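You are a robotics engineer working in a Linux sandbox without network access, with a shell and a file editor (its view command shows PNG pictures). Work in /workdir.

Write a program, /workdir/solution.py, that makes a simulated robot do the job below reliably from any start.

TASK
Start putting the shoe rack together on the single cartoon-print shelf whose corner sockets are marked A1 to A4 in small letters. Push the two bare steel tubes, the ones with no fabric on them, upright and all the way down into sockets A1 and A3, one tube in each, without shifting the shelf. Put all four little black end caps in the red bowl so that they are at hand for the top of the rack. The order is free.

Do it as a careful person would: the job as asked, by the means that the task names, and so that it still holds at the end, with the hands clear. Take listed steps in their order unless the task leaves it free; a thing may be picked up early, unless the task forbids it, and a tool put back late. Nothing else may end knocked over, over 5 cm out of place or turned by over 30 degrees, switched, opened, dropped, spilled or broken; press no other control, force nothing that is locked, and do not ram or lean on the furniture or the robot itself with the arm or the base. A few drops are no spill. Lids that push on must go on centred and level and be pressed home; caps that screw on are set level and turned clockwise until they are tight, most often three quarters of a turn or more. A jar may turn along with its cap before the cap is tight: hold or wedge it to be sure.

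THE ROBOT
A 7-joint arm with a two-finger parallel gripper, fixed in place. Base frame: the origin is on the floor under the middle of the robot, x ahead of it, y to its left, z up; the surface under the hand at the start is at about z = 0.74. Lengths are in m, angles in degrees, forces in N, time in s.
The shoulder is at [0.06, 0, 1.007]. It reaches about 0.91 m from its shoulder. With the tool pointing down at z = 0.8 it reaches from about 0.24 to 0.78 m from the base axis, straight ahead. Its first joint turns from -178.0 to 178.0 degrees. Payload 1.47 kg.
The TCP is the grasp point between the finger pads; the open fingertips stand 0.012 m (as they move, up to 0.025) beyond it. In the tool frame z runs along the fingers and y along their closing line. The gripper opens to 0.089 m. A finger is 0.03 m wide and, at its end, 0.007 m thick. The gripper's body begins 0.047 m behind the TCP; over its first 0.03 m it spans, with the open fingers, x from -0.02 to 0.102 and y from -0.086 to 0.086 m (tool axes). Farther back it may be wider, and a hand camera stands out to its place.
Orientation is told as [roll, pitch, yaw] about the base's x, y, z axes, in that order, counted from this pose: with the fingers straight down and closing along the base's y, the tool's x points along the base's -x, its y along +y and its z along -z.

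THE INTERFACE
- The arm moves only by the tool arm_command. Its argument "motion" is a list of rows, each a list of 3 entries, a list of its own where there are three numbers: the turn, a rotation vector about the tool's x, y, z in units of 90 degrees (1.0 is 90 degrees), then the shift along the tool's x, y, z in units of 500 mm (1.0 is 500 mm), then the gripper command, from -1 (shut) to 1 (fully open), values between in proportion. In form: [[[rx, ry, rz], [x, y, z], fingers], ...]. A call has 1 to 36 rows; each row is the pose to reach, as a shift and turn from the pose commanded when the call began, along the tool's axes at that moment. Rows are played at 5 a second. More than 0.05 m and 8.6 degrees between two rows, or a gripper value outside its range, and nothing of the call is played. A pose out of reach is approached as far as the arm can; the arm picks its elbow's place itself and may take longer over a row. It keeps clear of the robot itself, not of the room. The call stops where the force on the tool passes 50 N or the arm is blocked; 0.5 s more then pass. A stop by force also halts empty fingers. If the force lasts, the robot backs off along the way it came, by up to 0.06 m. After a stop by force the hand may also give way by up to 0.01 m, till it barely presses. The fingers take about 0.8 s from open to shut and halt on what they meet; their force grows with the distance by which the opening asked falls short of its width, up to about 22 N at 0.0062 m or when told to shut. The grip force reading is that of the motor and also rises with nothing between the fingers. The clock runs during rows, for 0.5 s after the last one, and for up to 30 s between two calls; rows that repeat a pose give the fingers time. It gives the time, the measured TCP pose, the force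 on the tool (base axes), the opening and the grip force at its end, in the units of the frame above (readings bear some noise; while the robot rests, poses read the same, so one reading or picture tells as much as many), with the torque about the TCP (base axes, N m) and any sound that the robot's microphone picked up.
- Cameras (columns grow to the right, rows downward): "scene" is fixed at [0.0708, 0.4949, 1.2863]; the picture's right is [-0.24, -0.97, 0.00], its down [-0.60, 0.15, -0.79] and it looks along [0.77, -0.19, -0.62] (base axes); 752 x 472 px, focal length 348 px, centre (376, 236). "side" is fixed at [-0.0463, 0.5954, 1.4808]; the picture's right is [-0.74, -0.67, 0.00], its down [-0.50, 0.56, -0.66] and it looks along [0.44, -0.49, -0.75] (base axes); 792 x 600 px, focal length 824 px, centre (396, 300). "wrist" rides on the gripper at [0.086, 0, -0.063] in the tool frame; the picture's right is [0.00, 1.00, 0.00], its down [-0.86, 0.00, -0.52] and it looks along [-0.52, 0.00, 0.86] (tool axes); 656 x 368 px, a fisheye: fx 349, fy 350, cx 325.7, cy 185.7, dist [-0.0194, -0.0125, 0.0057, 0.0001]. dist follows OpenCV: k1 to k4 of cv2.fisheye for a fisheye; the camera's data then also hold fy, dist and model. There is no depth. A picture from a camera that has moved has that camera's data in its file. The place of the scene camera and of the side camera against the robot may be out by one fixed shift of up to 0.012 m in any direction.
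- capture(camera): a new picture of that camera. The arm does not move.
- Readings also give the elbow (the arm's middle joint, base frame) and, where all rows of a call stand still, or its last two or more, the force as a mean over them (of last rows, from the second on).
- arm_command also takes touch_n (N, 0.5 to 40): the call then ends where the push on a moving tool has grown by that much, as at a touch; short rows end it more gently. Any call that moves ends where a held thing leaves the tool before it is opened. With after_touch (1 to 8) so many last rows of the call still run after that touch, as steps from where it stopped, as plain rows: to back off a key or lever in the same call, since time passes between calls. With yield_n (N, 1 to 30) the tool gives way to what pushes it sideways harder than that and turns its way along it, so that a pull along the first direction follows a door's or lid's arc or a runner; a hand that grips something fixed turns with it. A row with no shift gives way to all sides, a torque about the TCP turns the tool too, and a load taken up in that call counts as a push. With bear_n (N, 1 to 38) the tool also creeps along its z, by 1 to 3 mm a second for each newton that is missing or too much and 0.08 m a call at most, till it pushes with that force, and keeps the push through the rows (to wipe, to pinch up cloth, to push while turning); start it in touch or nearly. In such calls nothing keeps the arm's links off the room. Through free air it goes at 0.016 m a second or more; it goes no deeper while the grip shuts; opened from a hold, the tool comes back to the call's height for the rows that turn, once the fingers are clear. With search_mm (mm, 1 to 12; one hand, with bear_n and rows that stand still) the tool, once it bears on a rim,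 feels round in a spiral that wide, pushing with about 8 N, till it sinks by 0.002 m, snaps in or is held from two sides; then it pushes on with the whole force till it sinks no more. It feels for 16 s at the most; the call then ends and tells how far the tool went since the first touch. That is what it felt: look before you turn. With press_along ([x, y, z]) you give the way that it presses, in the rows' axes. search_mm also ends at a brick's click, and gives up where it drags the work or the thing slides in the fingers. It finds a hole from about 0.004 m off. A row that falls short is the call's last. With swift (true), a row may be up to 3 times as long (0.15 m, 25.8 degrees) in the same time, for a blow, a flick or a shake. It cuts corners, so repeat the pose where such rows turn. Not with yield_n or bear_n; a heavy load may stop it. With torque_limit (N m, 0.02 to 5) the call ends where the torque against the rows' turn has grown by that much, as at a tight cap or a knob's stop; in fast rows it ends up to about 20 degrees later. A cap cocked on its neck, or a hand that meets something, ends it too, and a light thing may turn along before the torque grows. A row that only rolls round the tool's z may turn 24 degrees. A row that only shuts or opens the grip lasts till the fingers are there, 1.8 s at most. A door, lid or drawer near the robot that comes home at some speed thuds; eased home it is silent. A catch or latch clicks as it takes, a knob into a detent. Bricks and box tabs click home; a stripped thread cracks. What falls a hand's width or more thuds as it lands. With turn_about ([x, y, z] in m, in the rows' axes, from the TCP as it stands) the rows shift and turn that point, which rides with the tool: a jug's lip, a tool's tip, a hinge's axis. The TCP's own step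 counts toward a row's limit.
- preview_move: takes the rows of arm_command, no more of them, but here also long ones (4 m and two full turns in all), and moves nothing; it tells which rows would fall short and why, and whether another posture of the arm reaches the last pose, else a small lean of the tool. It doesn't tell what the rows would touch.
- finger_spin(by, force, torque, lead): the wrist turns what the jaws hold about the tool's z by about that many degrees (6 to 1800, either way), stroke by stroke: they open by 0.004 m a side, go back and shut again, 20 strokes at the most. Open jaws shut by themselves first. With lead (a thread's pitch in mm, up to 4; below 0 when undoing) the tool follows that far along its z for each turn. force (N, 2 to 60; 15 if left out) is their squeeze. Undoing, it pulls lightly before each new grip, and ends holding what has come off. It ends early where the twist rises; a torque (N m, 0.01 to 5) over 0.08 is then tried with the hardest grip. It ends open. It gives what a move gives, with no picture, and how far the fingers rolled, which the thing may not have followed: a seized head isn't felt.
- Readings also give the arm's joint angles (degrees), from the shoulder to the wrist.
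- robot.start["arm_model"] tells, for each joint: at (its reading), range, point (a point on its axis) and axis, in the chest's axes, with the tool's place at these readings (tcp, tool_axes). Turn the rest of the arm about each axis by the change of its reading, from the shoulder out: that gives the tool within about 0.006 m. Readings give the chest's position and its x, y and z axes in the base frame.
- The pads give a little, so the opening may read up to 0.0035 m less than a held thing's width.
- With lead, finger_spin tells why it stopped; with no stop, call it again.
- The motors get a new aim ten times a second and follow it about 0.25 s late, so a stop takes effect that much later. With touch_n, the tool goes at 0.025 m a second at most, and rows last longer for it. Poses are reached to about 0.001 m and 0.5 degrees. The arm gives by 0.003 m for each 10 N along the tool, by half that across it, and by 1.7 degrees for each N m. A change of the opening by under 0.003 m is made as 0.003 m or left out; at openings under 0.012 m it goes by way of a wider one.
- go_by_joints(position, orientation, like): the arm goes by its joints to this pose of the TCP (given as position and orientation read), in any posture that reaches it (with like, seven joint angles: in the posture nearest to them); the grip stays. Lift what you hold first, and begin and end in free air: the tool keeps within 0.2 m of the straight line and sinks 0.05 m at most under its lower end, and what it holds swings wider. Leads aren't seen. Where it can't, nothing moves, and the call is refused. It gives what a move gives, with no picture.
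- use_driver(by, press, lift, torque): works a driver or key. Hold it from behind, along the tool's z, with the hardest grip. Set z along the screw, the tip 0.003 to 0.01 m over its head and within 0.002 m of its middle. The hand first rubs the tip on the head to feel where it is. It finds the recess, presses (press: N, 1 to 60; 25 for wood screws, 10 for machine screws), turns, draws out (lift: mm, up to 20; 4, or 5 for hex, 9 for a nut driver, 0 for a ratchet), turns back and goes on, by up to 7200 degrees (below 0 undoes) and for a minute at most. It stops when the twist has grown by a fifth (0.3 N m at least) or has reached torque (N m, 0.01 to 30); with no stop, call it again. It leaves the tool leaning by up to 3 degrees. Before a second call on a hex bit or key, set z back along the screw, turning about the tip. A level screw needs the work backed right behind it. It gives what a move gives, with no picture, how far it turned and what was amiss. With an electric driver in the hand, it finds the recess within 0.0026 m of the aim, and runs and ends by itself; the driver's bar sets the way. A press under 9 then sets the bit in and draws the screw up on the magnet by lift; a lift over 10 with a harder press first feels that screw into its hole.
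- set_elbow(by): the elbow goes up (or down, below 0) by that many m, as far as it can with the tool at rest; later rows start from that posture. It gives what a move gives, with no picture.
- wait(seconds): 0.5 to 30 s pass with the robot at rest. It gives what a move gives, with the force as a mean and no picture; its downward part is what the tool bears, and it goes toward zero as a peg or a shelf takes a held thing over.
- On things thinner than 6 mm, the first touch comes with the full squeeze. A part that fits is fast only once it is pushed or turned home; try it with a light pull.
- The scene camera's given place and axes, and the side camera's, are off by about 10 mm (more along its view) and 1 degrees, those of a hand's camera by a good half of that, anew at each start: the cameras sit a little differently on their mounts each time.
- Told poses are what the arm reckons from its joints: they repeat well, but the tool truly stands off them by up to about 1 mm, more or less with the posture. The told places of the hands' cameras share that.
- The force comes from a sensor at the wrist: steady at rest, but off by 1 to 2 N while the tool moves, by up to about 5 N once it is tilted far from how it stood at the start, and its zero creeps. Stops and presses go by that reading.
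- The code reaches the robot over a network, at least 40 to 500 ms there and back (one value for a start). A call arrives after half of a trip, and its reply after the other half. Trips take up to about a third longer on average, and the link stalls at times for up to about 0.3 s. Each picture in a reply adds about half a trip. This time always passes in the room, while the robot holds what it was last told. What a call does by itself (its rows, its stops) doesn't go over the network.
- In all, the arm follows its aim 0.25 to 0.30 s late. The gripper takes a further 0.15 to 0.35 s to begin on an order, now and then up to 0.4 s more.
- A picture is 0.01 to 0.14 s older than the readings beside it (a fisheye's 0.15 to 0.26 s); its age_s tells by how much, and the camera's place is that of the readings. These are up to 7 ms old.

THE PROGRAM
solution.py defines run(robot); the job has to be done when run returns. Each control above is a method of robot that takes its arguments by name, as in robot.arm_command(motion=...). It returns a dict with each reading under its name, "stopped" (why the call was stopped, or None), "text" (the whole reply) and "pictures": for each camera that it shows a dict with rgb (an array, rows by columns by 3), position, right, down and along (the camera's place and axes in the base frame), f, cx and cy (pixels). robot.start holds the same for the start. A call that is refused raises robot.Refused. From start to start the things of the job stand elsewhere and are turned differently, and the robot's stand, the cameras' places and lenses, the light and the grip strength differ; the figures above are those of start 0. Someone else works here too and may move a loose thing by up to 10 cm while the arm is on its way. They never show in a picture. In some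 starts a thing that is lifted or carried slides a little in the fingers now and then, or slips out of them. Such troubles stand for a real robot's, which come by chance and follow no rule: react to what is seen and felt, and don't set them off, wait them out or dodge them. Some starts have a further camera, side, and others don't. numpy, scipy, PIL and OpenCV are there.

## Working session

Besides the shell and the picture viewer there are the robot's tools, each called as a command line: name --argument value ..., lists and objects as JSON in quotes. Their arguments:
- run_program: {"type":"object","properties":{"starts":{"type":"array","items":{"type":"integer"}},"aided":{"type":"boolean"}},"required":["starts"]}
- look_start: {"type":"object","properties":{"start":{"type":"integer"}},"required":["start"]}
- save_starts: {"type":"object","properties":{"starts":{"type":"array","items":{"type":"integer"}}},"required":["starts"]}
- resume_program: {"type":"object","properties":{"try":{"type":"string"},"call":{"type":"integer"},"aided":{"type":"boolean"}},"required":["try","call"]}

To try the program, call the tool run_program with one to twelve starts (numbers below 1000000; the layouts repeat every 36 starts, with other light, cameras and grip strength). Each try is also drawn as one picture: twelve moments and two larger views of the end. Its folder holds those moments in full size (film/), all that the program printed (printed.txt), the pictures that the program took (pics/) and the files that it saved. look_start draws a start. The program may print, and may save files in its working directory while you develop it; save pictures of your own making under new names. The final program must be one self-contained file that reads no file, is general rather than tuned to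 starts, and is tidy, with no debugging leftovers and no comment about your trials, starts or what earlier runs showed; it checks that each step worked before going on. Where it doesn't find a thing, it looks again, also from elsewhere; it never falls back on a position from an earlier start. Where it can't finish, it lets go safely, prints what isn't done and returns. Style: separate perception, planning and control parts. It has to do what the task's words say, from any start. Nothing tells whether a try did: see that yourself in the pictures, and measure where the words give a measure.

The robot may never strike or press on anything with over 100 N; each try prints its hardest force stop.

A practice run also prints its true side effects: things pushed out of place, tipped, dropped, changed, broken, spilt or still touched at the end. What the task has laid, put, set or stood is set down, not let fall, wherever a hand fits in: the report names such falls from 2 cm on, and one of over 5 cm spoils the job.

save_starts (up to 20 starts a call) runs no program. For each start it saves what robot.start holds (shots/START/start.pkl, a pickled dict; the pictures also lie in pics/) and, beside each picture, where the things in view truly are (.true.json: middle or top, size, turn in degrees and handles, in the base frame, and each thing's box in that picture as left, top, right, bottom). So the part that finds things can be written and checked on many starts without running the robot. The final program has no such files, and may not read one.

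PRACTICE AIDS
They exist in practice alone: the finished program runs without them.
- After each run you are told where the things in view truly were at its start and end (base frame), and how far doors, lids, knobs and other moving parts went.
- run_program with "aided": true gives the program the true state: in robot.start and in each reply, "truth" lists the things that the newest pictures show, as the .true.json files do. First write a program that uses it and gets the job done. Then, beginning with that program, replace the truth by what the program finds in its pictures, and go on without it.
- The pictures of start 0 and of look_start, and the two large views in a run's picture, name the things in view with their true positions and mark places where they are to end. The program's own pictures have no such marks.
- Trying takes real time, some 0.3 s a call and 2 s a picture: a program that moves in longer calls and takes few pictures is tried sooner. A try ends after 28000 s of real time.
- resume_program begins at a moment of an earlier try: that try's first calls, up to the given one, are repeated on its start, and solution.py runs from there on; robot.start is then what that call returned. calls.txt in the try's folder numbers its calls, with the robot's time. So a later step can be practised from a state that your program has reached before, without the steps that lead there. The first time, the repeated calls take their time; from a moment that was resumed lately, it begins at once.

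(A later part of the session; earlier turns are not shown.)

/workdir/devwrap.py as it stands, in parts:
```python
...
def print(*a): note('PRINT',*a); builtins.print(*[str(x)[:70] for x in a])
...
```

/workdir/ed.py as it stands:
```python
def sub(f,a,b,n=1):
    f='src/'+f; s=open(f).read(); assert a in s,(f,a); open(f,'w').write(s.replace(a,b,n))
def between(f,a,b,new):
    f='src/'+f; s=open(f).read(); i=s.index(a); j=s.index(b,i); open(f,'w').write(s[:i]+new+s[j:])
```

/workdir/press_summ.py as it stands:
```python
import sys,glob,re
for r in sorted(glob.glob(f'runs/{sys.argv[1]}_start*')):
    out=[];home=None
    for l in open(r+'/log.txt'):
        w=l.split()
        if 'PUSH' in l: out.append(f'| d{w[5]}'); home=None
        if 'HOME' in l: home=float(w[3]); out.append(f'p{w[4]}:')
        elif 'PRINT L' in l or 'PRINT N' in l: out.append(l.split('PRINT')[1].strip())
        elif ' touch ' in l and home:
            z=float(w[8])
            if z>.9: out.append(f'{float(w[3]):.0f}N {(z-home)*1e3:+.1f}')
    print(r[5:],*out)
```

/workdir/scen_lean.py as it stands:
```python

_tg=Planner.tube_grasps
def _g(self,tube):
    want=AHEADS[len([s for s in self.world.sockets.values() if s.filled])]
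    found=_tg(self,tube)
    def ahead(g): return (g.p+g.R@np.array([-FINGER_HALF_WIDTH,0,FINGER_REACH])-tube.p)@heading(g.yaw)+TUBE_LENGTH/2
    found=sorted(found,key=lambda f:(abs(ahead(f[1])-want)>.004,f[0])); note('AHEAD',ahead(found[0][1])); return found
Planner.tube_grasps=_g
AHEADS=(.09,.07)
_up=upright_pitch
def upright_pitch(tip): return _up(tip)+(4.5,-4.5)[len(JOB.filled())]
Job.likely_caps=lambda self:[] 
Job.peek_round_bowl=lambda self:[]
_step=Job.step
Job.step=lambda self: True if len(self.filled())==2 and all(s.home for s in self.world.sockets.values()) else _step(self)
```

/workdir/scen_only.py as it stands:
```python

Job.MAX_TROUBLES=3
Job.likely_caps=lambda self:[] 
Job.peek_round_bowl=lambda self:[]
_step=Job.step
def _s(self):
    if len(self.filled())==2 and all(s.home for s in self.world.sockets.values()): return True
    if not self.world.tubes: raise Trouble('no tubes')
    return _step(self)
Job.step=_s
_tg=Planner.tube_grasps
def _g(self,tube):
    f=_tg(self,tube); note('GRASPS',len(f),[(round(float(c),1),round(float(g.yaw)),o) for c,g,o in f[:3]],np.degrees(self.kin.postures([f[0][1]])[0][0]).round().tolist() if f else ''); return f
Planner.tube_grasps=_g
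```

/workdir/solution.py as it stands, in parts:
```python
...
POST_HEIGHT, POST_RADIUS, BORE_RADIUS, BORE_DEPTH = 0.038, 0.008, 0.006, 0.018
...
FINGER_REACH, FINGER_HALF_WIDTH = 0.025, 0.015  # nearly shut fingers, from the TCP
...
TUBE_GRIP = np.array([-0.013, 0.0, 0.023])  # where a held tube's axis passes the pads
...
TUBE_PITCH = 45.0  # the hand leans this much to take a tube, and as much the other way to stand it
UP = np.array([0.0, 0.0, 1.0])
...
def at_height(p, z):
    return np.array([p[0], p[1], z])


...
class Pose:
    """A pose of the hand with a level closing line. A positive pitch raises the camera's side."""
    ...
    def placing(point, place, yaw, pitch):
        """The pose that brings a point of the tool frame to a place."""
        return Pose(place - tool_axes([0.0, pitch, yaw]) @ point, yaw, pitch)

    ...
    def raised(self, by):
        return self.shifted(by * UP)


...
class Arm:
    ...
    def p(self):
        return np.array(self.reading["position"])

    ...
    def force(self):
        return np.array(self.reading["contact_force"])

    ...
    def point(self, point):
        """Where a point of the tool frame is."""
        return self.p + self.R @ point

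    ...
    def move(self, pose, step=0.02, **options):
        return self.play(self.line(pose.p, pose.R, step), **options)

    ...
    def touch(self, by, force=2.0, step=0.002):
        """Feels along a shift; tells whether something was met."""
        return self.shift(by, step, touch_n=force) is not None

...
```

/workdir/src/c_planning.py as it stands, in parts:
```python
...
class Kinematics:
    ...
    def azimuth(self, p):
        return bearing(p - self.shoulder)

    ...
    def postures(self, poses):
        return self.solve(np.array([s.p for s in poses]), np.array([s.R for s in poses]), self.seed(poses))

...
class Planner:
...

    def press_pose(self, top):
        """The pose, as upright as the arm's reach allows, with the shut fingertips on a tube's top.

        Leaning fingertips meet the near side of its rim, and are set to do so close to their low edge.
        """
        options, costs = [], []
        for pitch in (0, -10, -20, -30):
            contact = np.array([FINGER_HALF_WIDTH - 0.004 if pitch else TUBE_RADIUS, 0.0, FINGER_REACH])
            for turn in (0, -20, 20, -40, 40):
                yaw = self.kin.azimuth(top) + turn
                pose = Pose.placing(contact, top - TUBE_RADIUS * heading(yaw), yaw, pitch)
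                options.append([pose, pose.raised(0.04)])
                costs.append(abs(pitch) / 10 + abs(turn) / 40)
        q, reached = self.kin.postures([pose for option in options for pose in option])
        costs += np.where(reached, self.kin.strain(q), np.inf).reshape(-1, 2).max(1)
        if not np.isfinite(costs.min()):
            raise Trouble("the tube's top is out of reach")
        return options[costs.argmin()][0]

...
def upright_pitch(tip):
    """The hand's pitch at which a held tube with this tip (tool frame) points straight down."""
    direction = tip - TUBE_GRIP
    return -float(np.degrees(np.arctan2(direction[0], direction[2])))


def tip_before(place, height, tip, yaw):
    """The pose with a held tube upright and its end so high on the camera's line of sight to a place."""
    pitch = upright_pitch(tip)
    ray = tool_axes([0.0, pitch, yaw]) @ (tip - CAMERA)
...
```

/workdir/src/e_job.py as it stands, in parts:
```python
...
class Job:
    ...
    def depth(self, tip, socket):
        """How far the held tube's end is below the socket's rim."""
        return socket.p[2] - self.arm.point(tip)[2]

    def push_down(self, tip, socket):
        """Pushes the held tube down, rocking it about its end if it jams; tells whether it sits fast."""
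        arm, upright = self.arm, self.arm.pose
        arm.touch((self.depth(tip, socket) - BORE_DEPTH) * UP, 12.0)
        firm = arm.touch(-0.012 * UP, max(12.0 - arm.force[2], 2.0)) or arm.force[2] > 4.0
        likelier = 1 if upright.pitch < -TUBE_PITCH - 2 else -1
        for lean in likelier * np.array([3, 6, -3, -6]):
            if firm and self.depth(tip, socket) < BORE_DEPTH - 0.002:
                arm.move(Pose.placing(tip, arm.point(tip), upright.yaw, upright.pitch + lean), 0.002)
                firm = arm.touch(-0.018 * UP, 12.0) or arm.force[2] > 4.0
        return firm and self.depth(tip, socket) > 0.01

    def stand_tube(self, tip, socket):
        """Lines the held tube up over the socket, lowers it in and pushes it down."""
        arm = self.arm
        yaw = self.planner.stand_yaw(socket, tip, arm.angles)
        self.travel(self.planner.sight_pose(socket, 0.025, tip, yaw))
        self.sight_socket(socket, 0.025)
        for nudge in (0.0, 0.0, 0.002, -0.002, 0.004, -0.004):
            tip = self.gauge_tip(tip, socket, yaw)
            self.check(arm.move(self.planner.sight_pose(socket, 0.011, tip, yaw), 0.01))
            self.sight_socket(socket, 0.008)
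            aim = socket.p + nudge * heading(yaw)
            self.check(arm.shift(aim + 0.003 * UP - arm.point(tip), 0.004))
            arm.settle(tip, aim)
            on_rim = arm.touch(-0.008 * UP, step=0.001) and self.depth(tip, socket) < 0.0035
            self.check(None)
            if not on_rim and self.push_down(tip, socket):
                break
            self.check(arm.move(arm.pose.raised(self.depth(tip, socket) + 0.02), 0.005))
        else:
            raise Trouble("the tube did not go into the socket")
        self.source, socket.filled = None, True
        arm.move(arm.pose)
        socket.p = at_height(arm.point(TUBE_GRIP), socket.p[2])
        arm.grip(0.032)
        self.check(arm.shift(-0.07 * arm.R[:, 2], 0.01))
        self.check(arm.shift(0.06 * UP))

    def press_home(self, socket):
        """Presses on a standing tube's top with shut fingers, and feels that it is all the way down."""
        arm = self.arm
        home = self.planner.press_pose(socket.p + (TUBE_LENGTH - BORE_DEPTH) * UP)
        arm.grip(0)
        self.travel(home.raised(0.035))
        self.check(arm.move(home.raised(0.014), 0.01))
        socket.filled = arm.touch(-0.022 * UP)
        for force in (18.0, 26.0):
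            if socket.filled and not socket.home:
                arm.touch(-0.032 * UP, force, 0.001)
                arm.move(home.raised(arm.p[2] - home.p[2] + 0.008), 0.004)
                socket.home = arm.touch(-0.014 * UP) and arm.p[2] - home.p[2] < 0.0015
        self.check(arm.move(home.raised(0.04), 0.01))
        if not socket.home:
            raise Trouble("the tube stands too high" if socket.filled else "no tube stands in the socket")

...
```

resume_program --try "051_start1014" --call 175 --aided true

```text
start 1014: the program ran to its end; ended at 457 s after 54 calls; force stops 0; side effects: none; picture: runs/053_start1014/film.png
truly, at the start (base frame, m): short steel tube middle [0.521, 0.453, 0.745], turned -77.0 degrees; socket marked A1 top [0.62, 0.084, 0.76], turned 5.0 degrees; short steel tube middle [0.378, 0.314, 0.745], turned 76.0 degrees; socket marked A3 top [0.583, 0.506, 0.76], turned 5.0 degrees; end cap middle [0.466, 0.413, 0.748], turned -101.0 degrees; plastic bowl middle [0.417, 0.085, 0.764], turned -26.0 degrees; end cap middle [0.32, 0.389, 0.748], turned 31.0 degrees; end cap middle [0.465, 0.564, 0.748], turned 112.0 degrees; end cap middle [0.335, 0.537, 0.748], turned -126.0 degrees
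truly, at the end (base frame, m): short steel tube middle [0.62, 0.082, 0.842], turned 72.0 degrees; socket marked A1 top [0.62, 0.082, 0.76], turned 5.0 degrees; short steel tube middle [0.581, 0.502, 0.842], turned -109.0 degrees; socket marked A3 top [0.582, 0.503, 0.76], turned 5.0 degrees; end cap middle [0.466, 0.413, 0.748], turned -101.0 degrees; plastic bowl middle [0.417, 0.085, 0.764], turned -26.0 degrees; end cap middle [0.32, 0.389, 0.748], turned 31.0 degrees; end cap middle [0.465, 0.564, 0.748], turned 112.0 degrees; end cap middle [0.335, 0.537, 0.748], turned -126.0 degrees; side panel tube middle [0.562, 0.727, 0.745], turned -85.0 degrees; A-marked shoe rack shelf middle [0.714, 0.303, 0.759], turned 5.0 degrees; side panel tube middle [0.622, 0.747, 0.747], turned -96.0 degrees; side panel tube middle [0.647, 0.746, 0.747], turned -108.0 degrees; side panel tube middle [0.581, 0.753, 0.746], turned -89.0 degrees; side panel middle [0.675, 0.737, 0.741], its own corners [[0.564, 0.788, 0.741], [0.575, 0.667, 0.741], [0.785, 0.685, 0.745], [0.775, 0.807, 0.745]], 100% lying open; side panel middle [0.753, 0.711, 0.747], its own corners [[0.672, 0.802, 0.743], [0.635, 0.686, 0.743], [0.833, 0.62, 0.75], [0.872, 0.736, 0.75]], 100% lying open
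```

```bash
cd /workdir; cat runs/053_start1014/log.txt | cut -c1-200
```

```text
start      p 583.3 502.5 991.8 pitch -19.6 d -129.6 F [-0.8, 0.2, 0.2] T [-0.04, -0.1, -0.03] stop False | tube 583.0 505.0 842.0 90 58.0 | A3 583.0 505.0 760.0 | sh 715.0 304.0 759.0 0
{'name': 'short steel tube', 'centre': [0.583, 0.505, 0.842], 'size': [0.165, 0.01, 0.01], 'yaw': 58.0, 'tilt': 90, 'foot_top_z': [0.76, 0.925]}
yaw 64.2 -19.6 0.0
-20 -0.018 False edge along -18.1 up -6.7 pitch -20.2 [-0.6 -0.1  2.1]
-20 -0.015 True edge along -14.8 up -5.5 pitch -20.2 [-1.  -0.2  1.2]
-20 -0.012 True edge along -11.8 up -4.3 pitch -20.2 [-1.  -0.3  0.7]
-20 -0.009 True edge along -8.6 up -3.2 pitch -19.7 [-0.8 -0.2  1.3]
-20 -0.006 True edge along -6.6 up -2.4 pitch -20.2 [-0.9 -0.5  1. ]
-20 -0.004 True edge along -3.5 up -1.3 pitch -20.2 [-1.  -0.5  1.6]
-20 -0.002 True edge along -2.2 up -0.9 pitch -19.6 [-0.9 -0.4  1.5]
-20 0 True edge along 0.1 up 0.1 pitch -20.1 [-0.9 -0.3  1. ]
-20 0.002 True edge along 2.3 up -0.3 pitch -20.1 [-0.8  0.2  1.1]
-10 -0.018 True edge along -18.6 up -3.3 pitch -9.9 [-0.6 -0.2  1.4]
-10 -0.015 True edge along -15.1 up -2.7 pitch -9.9 [-0.9  0.   1.2]
-10 -0.012 True edge along -12.4 up -2.0 pitch -9.9 [-0.7 -0.3  1.2]
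-10 -0.009 True edge along -8.9 up -1.8 pitch -10.4 [-0.5 -0.3  1.3]
-10 -0.006 True edge along -5.7 up -1.1 pitch -9.9 [-0.8 -0.1  1.3]
-10 -0.004 True edge along -3.5 up -0.5 pitch -9.8 [-0.7  0.   1. ]
-10 -0.002 True edge along -1.9 up -0.3 pitch -10.0 [-0.9 -0.2  1. ]
-10 0 True edge along -0.4 up -0.4 pitch -10.0 [-0.5  0.1  1.3]
-10 0.002 True edge along 2.2 up -2.5 pitch -10.1 [-0.9  0.1 -0.5]
```

```bash
cd /workdir; python3 - <<'E'
from ed import *
between('c_planning.py','    def press_pose(self, top):','        q, reached = self.kin.postures([pose for option in options for pose in option])','''    def press_pose(self, top):
        """The pose, as upright as the arm's reach allows, with the shut fingertips' middle on a tube's top."""
        options, costs = [], []
        for pitch in (0, -10, -20, -30):
            for turn in (0, -20, 20, -40, 40):
                pose = Pose.placing(np.array([0.0, 0.0, FINGER_REACH]), top, self.kin.azimuth(top) + turn, pitch)
                options.append([pose, pose.raised(0.04)])
                costs.append(abs(pitch) / 10 + abs(turn) / 40)
''')
sub('c_planning.py','''    """The hand's pitch at which a held tube with this tip (tool frame) points straight down."""
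    direction = tip - TUBE_GRIP
    return -float(np.degrees(np.arctan2(direction[0], direction[2])))
''','''    """The hand's pitch at which a held tube with this tip (tool frame) points straight down.

    Of a small change since the grasp only half is believed, as the camera errs by about as much.
    """
    direction = tip - TUBE_GRIP
    seen = np.degrees(np.arctan2(direction[0], direction[2]))
    return float(np.clip((seen - TUBE_PITCH) / 2, -2.0, 2.0) - seen)
''')
between('e_job.py','    def push_down(self, tip, socket):','    def stand_tube(self, tip, socket):','''    def push_down(self, tip, socket):
        """Pushes the held tube down, rocking it about its end if it jams; tells whether it sits fast."""
        arm = self.arm
        upright, end = arm.pose, arm.point(tip)
        arm.touch((self.depth(tip, socket) - BORE_DEPTH) * UP, 12.0)
        firm = arm.touch(-0.012 * UP, max(12.0 - arm.force[2], 2.0)) or arm.force[2] > 4.0
        for lean in (-3, 3):
            if firm and self.depth(tip, socket) < BORE_DEPTH - 0.002:
                pivot = at_height(end, arm.point(tip)[2])
                arm.move(Pose.placing(tip, pivot, upright.yaw, upright.pitch + lean), 0.002)
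                firm = arm.touch(-0.018 * UP, 12.0) or arm.force[2] > 4.0
        return firm and self.depth(tip, socket) > 0.01

''')
E
diff src_v7/c_planning.py src/c_planning.py; sed -n '/def push_down/,/def stand_tube/p' src/e_job.py
cat > scen_raw.py <<'E'

def upright_pitch(tip):
    d=tip-TUBE_GRIP; return -float(np.degrees(np.arctan2(d[0],d[2])))
E
./mk.sh; cat scen_only.py scen_raw.py >> solution.py
```

```text
100a101,105
> def cap_hang(pitch):
>     """How far below the upright hand's TCP a cap reaches that was taken at this pitch."""
>     return CAP_HANG + CAP_RADIUS * abs(np.sin(np.radians(pitch)))
> 
> 
256,258c261,264
<             for pitch in (0, 20, -20, 35):
<                 edge = np.array([-0.6 * FINGER_HALF_WIDTH * np.sign(pitch), 0.0, FINGER_REACH])
<                 lift = 0.4 * FINGER_HALF_WIDTH * abs(np.sin(np.radians(pitch)))
---
>             for pitch in (0, 20, -20, 35, 50):
>                 inset = 0.4 * FINGER_HALF_WIDTH * np.cos(np.radians(pitch))  # from the fingers' lowest corner
>                 edge = np.array([(inset - FINGER_HALF_WIDTH) * np.sign(pitch), 0.0, FINGER_REACH])
>                 lift = inset * abs(np.sin(np.radians(pitch)))
313c319
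<         """The pose, as upright as the arm's reach allows, with the shut fingertips flat on a tube's top."""
---
>         """The pose, as upright as the arm's reach allows, with the shut fingertips' middle on a tube's top."""
359c365,368
<     """The hand's pitch at which a held tube with this tip (tool frame) points straight down."""
---
>     """The hand's pitch at which a held tube with this tip (tool frame) points straight down.
> 
>     Of a small change since the grasp only half is believed, as the camera errs by about as much.
>     """
361c370,371
<     return -float(np.degrees(np.arctan2(direction[0], direction[2])))
---
>     seen = np.degrees(np.arctan2(direction[0], direction[2]))
>     return float(np.clip((seen - TUBE_PITCH) / 2, -2.0, 2.0) - seen)
    def push_down(self, tip, socket):
        """Pushes the held tube down, rocking it about its end if it jams; tells whether it sits fast."""
        arm = self.arm
        upright, end = arm.pose, arm.point(tip)
        arm.touch((self.depth(tip, socket) - BORE_DEPTH) * UP, 12.0)
        firm = arm.touch(-0.012 * UP, max(12.0 - arm.force[2], 2.0)) or arm.force[2] > 4.0
        for lean in (-3, 3):
            if firm and self.depth(tip, socket) < BORE_DEPTH - 0.002:
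                pivot = at_height(end, arm.point(tip)[2])
                arm.move(Pose.placing(tip, pivot, upright.yaw, upright.pitch + lean), 0.002)
                firm = arm.touch(-0.018 * UP, 12.0) or arm.force[2] > 4.0
        return firm and self.depth(tip, socket) > 0.01

    def stand_tube(self, tip, socket):
```

run_program --starts '[1016]' --aided true

```text
start 1016: the program ran to its end; ended at 279 s after 186 calls; force stops 0; side effects: none; picture: runs/054_start1016/film.png
truly, at the start (base frame, m): short steel tube middle [0.482, 0.312, 0.745], turned -160.0 degrees; socket marked A1 top [0.62, 0.084, 0.76], turned 5.0 degrees; short steel tube middle [0.327, 0.217, 0.745], turned 8.0 degrees; socket marked A3 top [0.583, 0.506, 0.76], turned 5.0 degrees; end cap middle [0.407, 0.391, 0.748], turned 147.0 degrees; plastic bowl middle [0.454, -0.048, 0.764], turned 168.0 degrees; end cap middle [0.323, 0.279, 0.748], turned -66.0 degrees; end cap middle [0.415, 0.485, 0.748], turned 176.0 degrees; end cap middle [0.356, 0.462, 0.748], turned -102.0 degrees
truly, at the end (base frame, m): short steel tube middle [0.621, 0.087, 0.842], turned 3.0 degrees; socket marked A1 top [0.62, 0.087, 0.76], turned 4.0 degrees; short steel tube middle [0.591, 0.509, 0.842], turned -139.0 degrees; socket marked A3 top [0.591, 0.509, 0.76], turned 4.0 degrees; end cap middle [0.407, 0.391, 0.748], turned 147.0 degrees; plastic bowl middle [0.454, -0.048, 0.764], turned 168.0 degrees; end cap middle [0.323, 0.279, 0.748], turned -66.0 degrees; end cap middle [0.415, 0.485, 0.748], turned 176.0 degrees; end cap middle [0.356, 0.462, 0.748], turned -102.0 degrees; A-marked shoe rack shelf middle [0.719, 0.306, 0.759], turned 4.0 degrees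; B-marked shoe rack shelf middle [0.886, -0.065, 0.835], turned -82.0 degrees; C-marked shoe rack shelf middle [0.884, -0.05, 0.797], turned -82.0 degrees; D-marked shoe rack shelf middle [0.886, -0.065, 0.759], turned -82.0 degrees
Done: the tubes stand in A1 and A3 and the caps are in the bowl.
```

```bash
cd /workdir; grep -E "touch|PUSH|HOME|MOVED|point_at|PRINT|locate_socket" runs/054_start1016/log.txt | cut -c1-200 | tail -28
```

```text
[163 v21] MOVED A-marked  [717. 305. 759.] call 113 arm_command [565.8 504.8 843.9]
[166 v21] touch 12.0000 True from 0.8439 to 0.8429 F [-0.5, -0.9, 0.4] w 0.0100
[166 v21] PUSH True depth 16.5 pitch -40.4000
[167 v21] MOVED short ste [591. 509. 845.] call 116 arm_command [567.6 507.2 842.9]
[172 v21] HOME 0.9485 -20
[180 v21] touch 2.0000 True from 0.9624 to 0.9527 F [-0.4, -0.7, 0.8] w 0.0000
[180 v21] MOVED short ste [592. 511. 843.] call 124 arm_command [586.2 510.5 950.3]
[186 v21] touch 18.0000 True from 0.9527 to 0.9503 F [-0.6, -1.1, 2.9] w 0.0000
[187 v21] MOVED A-marked  [719. 306. 759.] call 126 arm_command [584.4 508.6 950.7]
[189 v21] touch 2.0000 True from 0.9571 to 0.9507 F [-0.6, -0.6, 0.9] w 0.0000
[196 v21] touch 26.0000 True from 0.9507 to 0.9503 F [-0.6, -1.2, 2.7] w 0.0000
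[199 v21] touch 2.0000 True from 0.9576 to 0.9497 F [-0.5, -0.6, 0.8] w 0.0000
[215 v23] touch 2.0000 True from 0.7808 to 0.7688 F [-0.1, -0.2, 1.0] w 0.0320
[227 v24] locate_socket 0.7871 [1.8 3.3 0. ] err [ 2.8 -0.3]
[240 v27] touch 2.0000 True from 0.8896 to 0.8768 F [0.2, 0.0, -0.1] w 0.0100
[242 v28] point_at_level [50.7  0.3 89.7] -43.7106 c [-6.3  0.  30. ] true c [-4.7 -0.8 29. ] tilt 91 foot 0.778
[246 v29] locate_socket 0.8171 [0.  0.3 0. ] err [ 2.8 -0. ]
[252 v29] touch 2.0000 False from 0.8807 to 0.8736 F [0.4, -0.1, -0.5] w 0.0100
[254 v29] touch 12.0000 False from 0.8736 to 0.8637 F [0.4, -0.1, 4.5] w 0.0100
[256 v29] touch 7.5000 True from 0.8637 to 0.8595 F [-0.5, -0.1, 0.6] w 0.0100
[256 v29] PUSH True depth 18.2 pitch -44.1000
[256 v29] MOVED short ste [591. 509. 842.] call 174 arm_command [600.3  99.6 859.9]
[256 v29] MOVED short ste [620.  87. 843.] call 175 arm_command [600.3  99.6 859.9]
[262 v29] HOME 0.9500 0
[270 v29] touch 2.0000 True from 0.9636 to 0.9511 F [-0.4, -0.1, 1.1] w 0.0000
[274 v29] touch 18.0000 True from 0.9511 to 0.9507 F [-0.7, -0.1, 2.1] w 0.0000
[277 v29] touch 2.0000 True from 0.9576 to 0.9505 F [-0.4, -0.1, 1.0] w 0.0000
[279 v29] PRINT Done: the tubes stand in A1 and A3 and the caps are in the bowl.
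```

```bash
cd /workdir; grep -E "touch|PUSH|HOME|MOVED|point_at|PRINT|locate_socket" runs/054_start1016/log.txt | cut -c1-200 | tail -42 | head -16
```

```text
[55 v9] locate_socket 0.8793 [-1.2  2.4  0. ] err [0.  0.4]
[60 v10] locate_socket 0.9078 [5.4 2.7 0. ] err [-0.7  0.4]
[113 v15] touch 2.0000 True from 0.7812 to 0.7693 F [-0.3, -0.3, 1.0] w 0.0320
[126 v16] locate_socket 0.6541 [4.8 1.5 0. ] err [4.1 1.9]
[140 v19] touch 2.0000 True from 0.8692 to 0.8568 F [0.2, -0.1, 0.5] w 0.0100
[141 v20] point_at_level [35.8  0.1 76.5] -42.3499 c [-19.8  -0.   15.5] true c [-19.5  -1.2  15.7] tilt 91 foot 0.778
[145 v21] locate_socket 0.7776 [-0.3  0.   0. ] err [3.8 1.9]
[155 v21] touch 2.0000 False from 0.8614 to 0.8535 F [-0.3, -0.3, -0.5] w 0.0100
[157 v21] touch 12.0000 False from 0.8535 to 0.8458 F [-0.3, -0.6, 5.3] w 0.0100
[159 v21] touch 6.7000 True from 0.8458 to 0.8433 F [-0.5, -0.6, -0.3] w 0.0100
[163 v21] touch 12.0000 True from 0.8427 to 0.8408 F [-0.4, -0.3, -0.5] w 0.0100
[163 v21] MOVED A-marked  [717. 305. 759.] call 113 arm_command [565.8 504.8 843.9]
[166 v21] touch 12.0000 True from 0.8439 to 0.8429 F [-0.5, -0.9, 0.4] w 0.0100
[166 v21] PUSH True depth 16.5 pitch -40.4000
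[167 v21] MOVED short ste [591. 509. 845.] call 116 arm_command [567.6 507.2 842.9]
[172 v21] HOME 0.9485 -20
```

```bash
cd /workdir; python3 - <<'E'
from ed import *
sub('e_job.py','if firm and self.depth(tip, socket) < BORE_DEPTH - 0.002:','if firm and self.depth(tip, socket) < BORE_DEPTH - 0.003:')
E
./mk.sh; cat scen_only.py >> solution.py
cat > shelf_shift.py <<'E'
import sys,glob,re,pickle,numpy as np
for r in sorted(glob.glob(f'runs/{sys.argv[1]}_start*')):
    L=open(r+'/log.txt').read().split('\n')
    print(r[5:],[l.split('PUSH')[1].strip() for l in L if 'PUSH' in l],[re.findall(r'\] (-\d+\.\d)',l.split('point_at_level')[1])[0] for l in L if 'point_at_level' in l],'rocks',sum(' touch 12.0000 True' in l for l in L))
E
```

```text
(no output)
```

run_program --starts '[1016,8,44,80]' --aided true

```text
start 1016: the program ran to its end; ended at 276 s after 180 calls; force stops 0; side effects: none; picture: runs/055_start1016/film.png
truly, at the start (base frame, m): short steel tube middle [0.482, 0.312, 0.745], turned -160.0 degrees; socket marked A1 top [0.62, 0.084, 0.76], turned 5.0 degrees; short steel tube middle [0.327, 0.217, 0.745], turned 8.0 degrees; socket marked A3 top [0.583, 0.506, 0.76], turned 5.0 degrees; end cap middle [0.407, 0.391, 0.748], turned 147.0 degrees; plastic bowl middle [0.454, -0.048, 0.764], turned 168.0 degrees; end cap middle [0.323, 0.279, 0.748], turned -66.0 degrees; end cap middle [0.415, 0.485, 0.748], turned 176.0 degrees; end cap middle [0.356, 0.462, 0.748], turned -102.0 degrees
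truly, at the end (base frame, m): short steel tube middle [0.618, 0.087, 0.842], turned 13.0 degrees; socket marked A1 top [0.617, 0.087, 0.76], turned 4.0 degrees; short steel tube middle [0.586, 0.509, 0.842], turned -125.0 degrees; socket marked A3 top [0.586, 0.509, 0.76], turned 4.0 degrees; end cap middle [0.407, 0.391, 0.748], turned 147.0 degrees; plastic bowl middle [0.454, -0.048, 0.764], turned 168.0 degrees; end cap middle [0.323, 0.279, 0.748], turned -66.0 degrees; end cap middle [0.415, 0.485, 0.748], turned 176.0 degrees; end cap middle [0.356, 0.462, 0.748], turned -102.0 degrees; A-marked shoe rack shelf middle [0.715, 0.306, 0.759], turned 4.0 degrees; B-marked shoe rack shelf middle [0.886, -0.065, 0.835], turned -82.0 degrees; C-marked shoe rack shelf middle [0.884, -0.05, 0.797], turned -82.0 degrees; D-marked shoe rack shelf middle [0.886, -0.065, 0.759], turned -82.0 degrees
Done: the tubes stand in A1 and A3 and the caps are in the bowl.

start 8: the program ran to its end; ended at 338 s after 177 calls; force stops 0; side effects: none; picture: runs/055_start8/film.png
truly, at the start (base frame, m): short steel tube middle [0.482, 0.312, 0.745], turned -160.0 degrees; socket marked A1 top [0.62, 0.084, 0.76], turned 5.0 degrees; short steel tube middle [0.327, 0.217, 0.745], turned 8.0 degrees; socket marked A3 top [0.583, 0.506, 0.76], turned 5.0 degrees; end cap middle [0.407, 0.391, 0.748], turned 147.0 degrees; plastic bowl middle [0.454, -0.048, 0.764], turned 168.0 degrees; end cap middle [0.323, 0.279, 0.748], turned -66.0 degrees; end cap middle [0.415, 0.485, 0.748], turned 176.0 degrees; end cap middle [0.356, 0.462, 0.748], turned -102.0 degrees
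truly, at the end (base frame, m): short steel tube middle [0.62, 0.084, 0.842], turned -12.0 degrees; socket marked A1 top [0.62, 0.084, 0.76], turned 5.0 degrees; short steel tube middle [0.585, 0.506, 0.842], turned -112.0 degrees; socket marked A3 top [0.585, 0.506, 0.76], turned 5.0 degrees; end cap middle [0.407, 0.391, 0.748], turned 147.0 degrees; plastic bowl middle [0.454, -0.048, 0.764], turned 168.0 degrees; end cap middle [0.323, 0.279, 0.748], turned -66.0 degrees; end cap middle [0.415, 0.485, 0.748], turned 176.0 degrees; end cap middle [0.356, 0.462, 0.748], turned -102.0 degrees; A-marked shoe rack shelf middle [0.716, 0.304, 0.759], turned 5.0 degrees; B-marked shoe rack shelf middle [0.886, -0.065, 0.835], turned -82.0 degrees; C-marked shoe rack shelf middle [0.884, -0.05, 0.797], turned -82.0 degrees; D-marked shoe rack shelf middle [0.886, -0.065, 0.759], turned -82.0 degrees
Done: the tubes stand in A1 and A3 and the caps are in the bowl.

start 44: the program ran to its end; ended at 314 s after 175 calls; force stops 0; side effects: none; picture: runs/055_start44/film.png
truly, at the start (base frame, m): short steel tube middle [0.482, 0.312, 0.745], turned -160.0 degrees; socket marked A1 top [0.62, 0.084, 0.76], turned 5.0 degrees; short steel tube middle [0.327, 0.217, 0.745], turned 8.0 degrees; socket marked A3 top [0.583, 0.506, 0.76], turned 5.0 degrees; end cap middle [0.407, 0.391, 0.748], turned 147.0 degrees; plastic bowl middle [0.454, -0.048, 0.764], turned 168.0 degrees; end cap middle [0.323, 0.279, 0.748], turned -66.0 degrees; end cap middle [0.415, 0.485, 0.748], turned 176.0 degrees; end cap middle [0.356, 0.462, 0.748], turned -102.0 degrees
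truly, at the end (base frame, m): short steel tube middle [0.619, 0.085, 0.842], turned 8.0 degrees; socket marked A1 top [0.619, 0.085, 0.76], turned 5.0 degrees; short steel tube middle [0.581, 0.506, 0.842], turned -126.0 degrees; socket marked A3 top [0.581, 0.506, 0.76], turned 5.0 degrees; end cap middle [0.407, 0.391, 0.748], turned 147.0 degrees; plastic bowl middle [0.454, -0.048, 0.764], turned 168.0 degrees; end cap middle [0.323, 0.279, 0.748], turned -66.0 degrees; end cap middle [0.415, 0.485, 0.748], turned 176.0 degrees; end cap middle [0.356, 0.462, 0.748], turned -102.0 degrees; A-marked shoe rack shelf middle [0.713, 0.306, 0.759], turned 5.0 degrees; B-marked shoe rack shelf middle [0.886, -0.065, 0.835], turned -82.0 degrees; C-marked shoe rack shelf middle [0.884, -0.05, 0.797], turned -82.0 degrees; D-marked shoe rack shelf middle [0.886, -0.065, 0.759], turned -82.0 degrees
Done: the tubes stand in A1 and A3 and the caps are in the bowl.

start 80: the program ran to its end; ended at 355 s after 186 calls; force stops 0; side effects: none; picture: runs/055_start80/film.png
truly, at the start (base frame, m): short steel tube middle [0.482, 0.312, 0.745], turned -160.0 degrees; socket marked A1 top [0.62, 0.084, 0.76], turned 5.0 degrees; short steel tube middle [0.327, 0.217, 0.745], turned 8.0 degrees; socket marked A3 top [0.583, 0.506, 0.76], turned 5.0 degrees; end cap middle [0.407, 0.391, 0.748], turned 147.0 degrees; plastic bowl middle [0.454, -0.048, 0.764], turned 168.0 degrees; end cap middle [0.323, 0.279, 0.748], turned -66.0 degrees; end cap middle [0.415, 0.485, 0.748], turned 176.0 degrees; end cap middle [0.356, 0.462, 0.748], turned -102.0 degrees
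truly, at the end (base frame, m): short steel tube middle [0.621, 0.081, 0.842], turned 8.0 degrees; socket marked A1 top [0.62, 0.081, 0.76], turned 5.0 degrees; short steel tube middle [0.583, 0.503, 0.842], turned -125.0 degrees; socket marked A3 top [0.583, 0.502, 0.76], turned 5.0 degrees; end cap middle [0.407, 0.391, 0.748], turned 147.0 degrees; plastic bowl middle [0.454, -0.048, 0.764], turned 168.0 degrees; end cap middle [0.323, 0.279, 0.748], turned -66.0 degrees; end cap middle [0.415, 0.485, 0.748], turned 176.0 degrees; end cap middle [0.356, 0.462, 0.748], turned -102.0 degrees; A-marked shoe rack shelf middle [0.715, 0.302, 0.759], turned 5.0 degrees; B-marked shoe rack shelf middle [0.886, -0.065, 0.835], turned -82.0 degrees; C-marked shoe rack shelf middle [0.884, -0.05, 0.797], turned -82.0 degrees; D-marked shoe rack shelf middle [0.886, -0.065, 0.759], turned -82.0 degrees
Done: the tubes stand in A1 and A3 and the caps are in the bowl.
```

```bash
cd /workdir; python3 shelf_shift.py 055; python3 press_summ.py 055; grep -E "touch|PUSH|HOME|MOVED|point_at|PRINT" runs/055_start1016/log.txt | cut -c1-160 | tail -32
```

```text
055_start1016 ['True depth 15.7 pitch -44.2000', 'True depth 18.4 pitch -44.9000'] ['-43.3', '-44.1'] rocks 0
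055_start44 ['True depth 17.9 pitch -45.5000', 'True depth 18.1 pitch -45.0000'] ['-45.2', '-44.4'] rocks 0
055_start8 ['True depth 17.8 pitch -44.9000', 'True depth 17.7 pitch -44.4000'] ['-44.3', '-44.3'] rocks 0
055_start80 ['True depth 17.5 pitch -45.5000', 'True depth 17.6 pitch -46.2000'] ['-45.3', '-45.7'] rocks 0
055_start1016 | d15.7 p-20: 2N +4.3 18N +1.6 2N +1.9 26N +1.5 2N +1.0 | d18.4 p0: 2N +0.9 18N +0.5 2N +0.6
055_start44 | d17.9 p-10: 2N -0.2 18N -0.5 2N -0.3 | d18.1 p0: 2N -0.6 18N -1.0 2N -0.7
055_start8 | d17.8 p-10: 2N +0.0 18N -0.1 2N -0.2 | d17.7 p0: 2N +0.5 18N -0.4 2N -0.5
055_start80 | d17.5 p-10: 2N -0.6 18N -1.2 2N -1.0 | d17.6 p0: 2N -0.7 18N -1.2 2N -1.3
[120 v15] touch 2.0000 True from 0.7805 to 0.7694 F [-0.3, -0.2, 1.1] w 0.0320
[146 v19] touch 2.0000 True from 0.8687 to 0.8561 F [-0.4, -0.4, 0.0] w 0.0100
[147 v20] point_at_level [34.6  0.5 76.4] -43.3689 c [-20.3  -0.1  14.8] true c [-19.8  -1.5  14.7] tilt 91 foot 0.778
[161 v21] touch 2.0000 False from 0.8604 to 0.8524 F [0.0, -0.3, -0.2] w 0.0100
[163 v21] touch 12.0000 False from 0.8524 to 0.8440 F [0.0, -0.6, 4.4] w 0.0100
[165 v21] touch 7.6000 True from 0.8440 to 0.8412 F [-0.6, -0.7, -0.2] w 0.0100
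[165 v21] PUSH True depth 15.7 pitch -44.2000
[166 v21] MOVED short ste [585. 508. 845.] call 112 arm_command [561.4 506.  841.3]
[171 v21] HOME 0.9485 -20
[179 v21] touch 2.0000 True from 0.9621 to 0.9528 F [-0.4, -0.8, 0.9] w 0.0000
[179 v21] MOVED short ste [587. 510. 843.] call 120 arm_command [581.1 508.8 950.1]
[185 v21] touch 18.0000 True from 0.9528 to 0.9501 F [-0.5, -0.6, 1.2] w 0.0000
[185 v21] MOVED A-marked  [716. 307. 759.] call 121 arm_command [579.2 507.1 956.9]
[188 v21] touch 2.0000 True from 0.9569 to 0.9504 F [-0.3, -0.5, 0.9] w 0.0000
[196 v21] touch 26.0000 True from 0.9504 to 0.9500 F [-0.5, -1.2, 2.6] w 0.0000
[199 v21] touch 2.0000 True from 0.9561 to 0.9495 F [-0.6, -0.9, 1.0] w 0.0000
[213 v23] touch 2.0000 True from 0.7817 to 0.7689 F [-0.1, -0.3, 0.9] w 0.0320
[239 v27] touch 2.0000 True from 0.8886 to 0.8755 F [0.4, 0.1, 0.2] w 0.0100
[240 v28] point_at_level [49.3  0.7 88.9] -44.1979 c [-7.4  0.1 28.9] true c [-6.3 -1.8 28.5] tilt 90 foot 0.778
[249 v29] touch 2.0000 False from 0.8794 to 0.8712 F [0.5, 0.0, -0.5] w 0.0100
[251 v29] touch 12.0000 False from 0.8712 to 0.8615 F [0.5, -0.4, 4.5] w 0.0100
[252 v29] touch 7.5000 True from 0.8615 to 0.8573 F [-0.1, 0.1, 0.0] w 0.0100
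[252 v29] PUSH True depth 18.4 pitch -44.9000
[253 v29] MOVED short ste [618.  87. 843.] call 169 arm_command [597.2 100.1 857.9]
[258 v29] HOME 0.9500 0
[267 v29] touch 2.0000 True from 0.9642 to 0.9509 F [-0.3, -0.2, 1.2] w 0.0000
[271 v29] touch 18.0000 True from 0.9509 to 0.9505 F [-1.0, -0.4, 1.6] w 0.0000
[274 v29] touch 2.0000 True from 0.9576 to 0.9506 F [-0.3, -0.2, 1.0] w 0.0000
[276 v29] PRINT Done: the tubes stand in A1 and A3 and the caps are in the bowl.
```

```bash
cd /workdir; python3 - <<'E'
from ed import *
sub('e_job.py','for force in (18.0, 26.0):','for force, leeway in ((18.0, 0.0015), (26.0, 0.002)):')
sub('e_job.py','arm.p[2] - home.p[2] < 0.0015','arm.p[2] - home.p[2] < leeway')
E
./mk.sh; cat scen_lean.py >> solution.py
```

```text
(no output)
```

run_program --starts '[1009,1012,1014,1021]' --aided true

```text
start 1009: the program ran to its end; ended at 276 s after 176 calls; force stops 0; side effects: none; picture: runs/056_start1009/film.png
truly, at the start (base frame, m): short steel tube middle [0.375, 0.34, 0.745], turned 55.0 degrees; socket marked A1 top [0.626, 0.392, 0.76], turned 50.0 degrees; short steel tube middle [0.346, 0.174, 0.745], turned 133.0 degrees; socket marked A3 top [0.302, 0.664, 0.76], turned 50.0 degrees; end cap middle [0.261, 0.471, 0.748], turned 133.0 degrees; plastic bowl middle [0.63, 0.195, 0.764], turned -180.0 degrees; end cap middle [0.234, 0.36, 0.748], turned -106.0 degrees; end cap middle [0.315, 0.569, 0.748], turned 113.0 degrees; end cap middle [0.216, 0.488, 0.748], turned -48.0 degrees
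truly, at the end (base frame, m): short steel tube middle [0.618, 0.392, 0.842], turned 53.0 degrees; socket marked A1 top [0.618, 0.392, 0.76], turned 49.0 degrees; short steel tube middle [0.297, 0.667, 0.843], turned 55.0 degrees; socket marked A3 top [0.297, 0.667, 0.76], turned 49.0 degrees; end cap middle [0.261, 0.471, 0.748], turned 133.0 degrees; plastic bowl middle [0.63, 0.195, 0.764], turned -180.0 degrees; end cap middle [0.234, 0.36, 0.748], turned -106.0 degrees; end cap middle [0.315, 0.569, 0.748], turned 113.0 degrees; end cap middle [0.216, 0.488, 0.748], turned -48.0 degrees; A-marked shoe rack shelf middle [0.532, 0.616, 0.759], turned 49.0 degrees; B-marked shoe rack shelf middle [0.92, 0.475, 0.835], turned -37.0 degrees; C-marked shoe rack shelf middle [0.908, 0.484, 0.797], turned -37.0 degrees; D-marked shoe rack shelf middle [0.92, 0.475, 0.759], turned -37.0 degrees
Done: the tubes stand in A1 and A3 and the caps are in the bowl.

start 1012: the program ran to its end; ended at 424 s after 245 calls; force stops 0; side effects: none; picture: runs/056_start1012/film.png
truly, at the start (base frame, m): short steel tube middle [0.327, 0.421, 0.745], turned 88.0 degrees; socket marked A1 top [0.62, 0.084, 0.76], turned 5.0 degrees; short steel tube middle [0.29, 0.396, 0.745], turned -85.0 degrees; socket marked A3 top [0.583, 0.506, 0.76], turned 5.0 degrees; end cap middle [0.469, 0.371, 0.748], turned -124.0 degrees; plastic bowl middle [0.425, 0.145, 0.764], turned -175.0 degrees; end cap middle [0.407, 0.361, 0.748], turned -102.0 degrees; end cap middle [0.545, 0.524, 0.748], turned -175.0 degrees; end cap middle [0.394, 0.476, 0.748], turned 36.0 degrees; A-marked shoe rack shelf middle [0.715, 0.305, 0.759], turned 5.0 degrees
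truly, at the end (base frame, m): short steel tube middle [0.619, 0.084, 0.842], turned 92.0 degrees; socket marked A1 top [0.619, 0.084, 0.76], turned 5.0 degrees; short steel tube middle [0.582, 0.505, 0.842], turned -128.0 degrees; socket marked A3 top [0.581, 0.505, 0.76], turned 5.0 degrees; end cap middle [0.469, 0.371, 0.748], turned -124.0 degrees; plastic bowl middle [0.425, 0.145, 0.764], turned -175.0 degrees; end cap middle [0.407, 0.361, 0.748], turned -102.0 degrees; end cap middle [0.545, 0.524, 0.748], turned -175.0 degrees; end cap middle [0.394, 0.476, 0.748], turned 36.0 degrees; B-marked shoe rack shelf middle [0.886, -0.065, 0.835], turned -82.0 degrees; A-marked shoe rack shelf middle [0.714, 0.304, 0.759], turned 5.0 degrees; C-marked shoe rack shelf middle [0.884, -0.05, 0.797], turned -82.0 degrees; D-marked shoe rack shelf middle [0.886, -0.065, 0.759], turned -82.0 degrees
Looking again, as the tube stands too high.
Done: the tubes stand in A1 and A3 and the caps are in the bowl.

start 1014: the program ran to its end; ended at 390 s after 195 calls; force stops 0; side effects: none; picture: runs/056_start1014/film.png
truly, at the start (base frame, m): short steel tube middle [0.521, 0.453, 0.745], turned -77.0 degrees; socket marked A1 top [0.62, 0.084, 0.76], turned 5.0 degrees; short steel tube middle [0.378, 0.314, 0.745], turned 76.0 degrees; socket marked A3 top [0.583, 0.506, 0.76], turned 5.0 degrees; end cap middle [0.466, 0.413, 0.748], turned -101.0 degrees; plastic bowl middle [0.417, 0.085, 0.764], turned -26.0 degrees; end cap middle [0.32, 0.389, 0.748], turned 31.0 degrees; end cap middle [0.465, 0.564, 0.748], turned 112.0 degrees; end cap middle [0.335, 0.537, 0.748], turned -126.0 degrees
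truly, at the end (base frame, m): short steel tube middle [0.625, 0.081, 0.844], turned -2.0 degrees; socket marked A1 top [0.625, 0.081, 0.76], turned 6.0 degrees; short steel tube middle [0.577, 0.501, 0.842], turned 53.0 degrees; socket marked A3 top [0.577, 0.501, 0.76], turned 6.0 degrees; end cap middle [0.466, 0.413, 0.748], turned -101.0 degrees; plastic bowl middle [0.417, 0.085, 0.764], turned -26.0 degrees; end cap middle [0.32, 0.389, 0.748], turned 31.0 degrees; end cap middle [0.465, 0.564, 0.748], turned 112.0 degrees; end cap middle [0.335, 0.537, 0.748], turned -126.0 degrees; A-marked shoe rack shelf middle [0.714, 0.304, 0.759], turned 6.0 degrees; side panel tube middle [0.562, 0.727, 0.745], turned -85.0 degrees; side panel tube middle [0.622, 0.747, 0.747], turned -96.0 degrees; side panel tube middle [0.581, 0.753, 0.746], turned -89.0 degrees; side panel tube middle [0.647, 0.746, 0.747], turned -108.0 degrees; side panel middle [0.675, 0.737, 0.741], its own corners [[0.564, 0.788, 0.741], [0.575, 0.667, 0.741], [0.785, 0.685, 0.745], [0.775, 0.807, 0.745]], 100% lying open; side panel middle [0.753, 0.711, 0.747], its own corners [[0.672, 0.802, 0.743], [0.635, 0.686, 0.743], [0.833, 0.62, 0.75], [0.872, 0.736, 0.75]], 100% lying open
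Done: the tubes stand in A1 and A3 and the caps are in the bowl.

start 1021: the program ran to its end; ended at 431 s after 231 calls; force stops 0; side effects: none; picture: runs/056_start1021/film.png
truly, at the start (base frame, m): short steel tube middle [0.38, 0.352, 0.745], turned -2.0 degrees; socket marked A1 top [0.67, 0.034, 0.76], turned 5.0 degrees; short steel tube middle [0.445, 0.155, 0.745], turned -159.0 degrees; socket marked A3 top [0.633, 0.456, 0.76], turned 5.0 degrees; end cap middle [0.514, 0.376, 0.748], turned -32.0 degrees; plastic bowl middle [0.509, -0.037, 0.764], turned 109.0 degrees; end cap middle [0.37, 0.314, 0.748], turned 135.0 degrees; end cap middle [0.471, 0.509, 0.748], turned -32.0 degrees; end cap middle [0.425, 0.502, 0.748], turned -94.0 degrees
truly, at the end (base frame, m): short steel tube middle [0.673, 0.034, 0.845], turned 170.0 degrees; socket marked A1 top [0.67, 0.034, 0.76], turned 5.0 degrees; short steel tube middle [0.632, 0.456, 0.842], turned 59.0 degrees; socket marked A3 top [0.632, 0.455, 0.76], turned 5.0 degrees; end cap middle [0.514, 0.376, 0.748], turned -32.0 degrees; plastic bowl middle [0.509, -0.037, 0.764], turned 109.0 degrees; end cap middle [0.37, 0.314, 0.748], turned 135.0 degrees; end cap middle [0.471, 0.509, 0.748], turned -32.0 degrees; end cap middle [0.425, 0.502, 0.748], turned -94.0 degrees; B-marked shoe rack shelf middle [0.936, -0.115, 0.835], turned -82.0 degrees; A-marked shoe rack shelf middle [0.764, 0.255, 0.759], turned 5.0 degrees; C-marked shoe rack shelf middle [0.934, -0.1, 0.797], turned -82.0 degrees; D-marked shoe rack shelf middle [0.936, -0.115, 0.759], turned -82.0 degrees
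Looking again, as the tube stands too high.
Done: the tubes stand in A1 and A3 and the caps are in the bowl.
```

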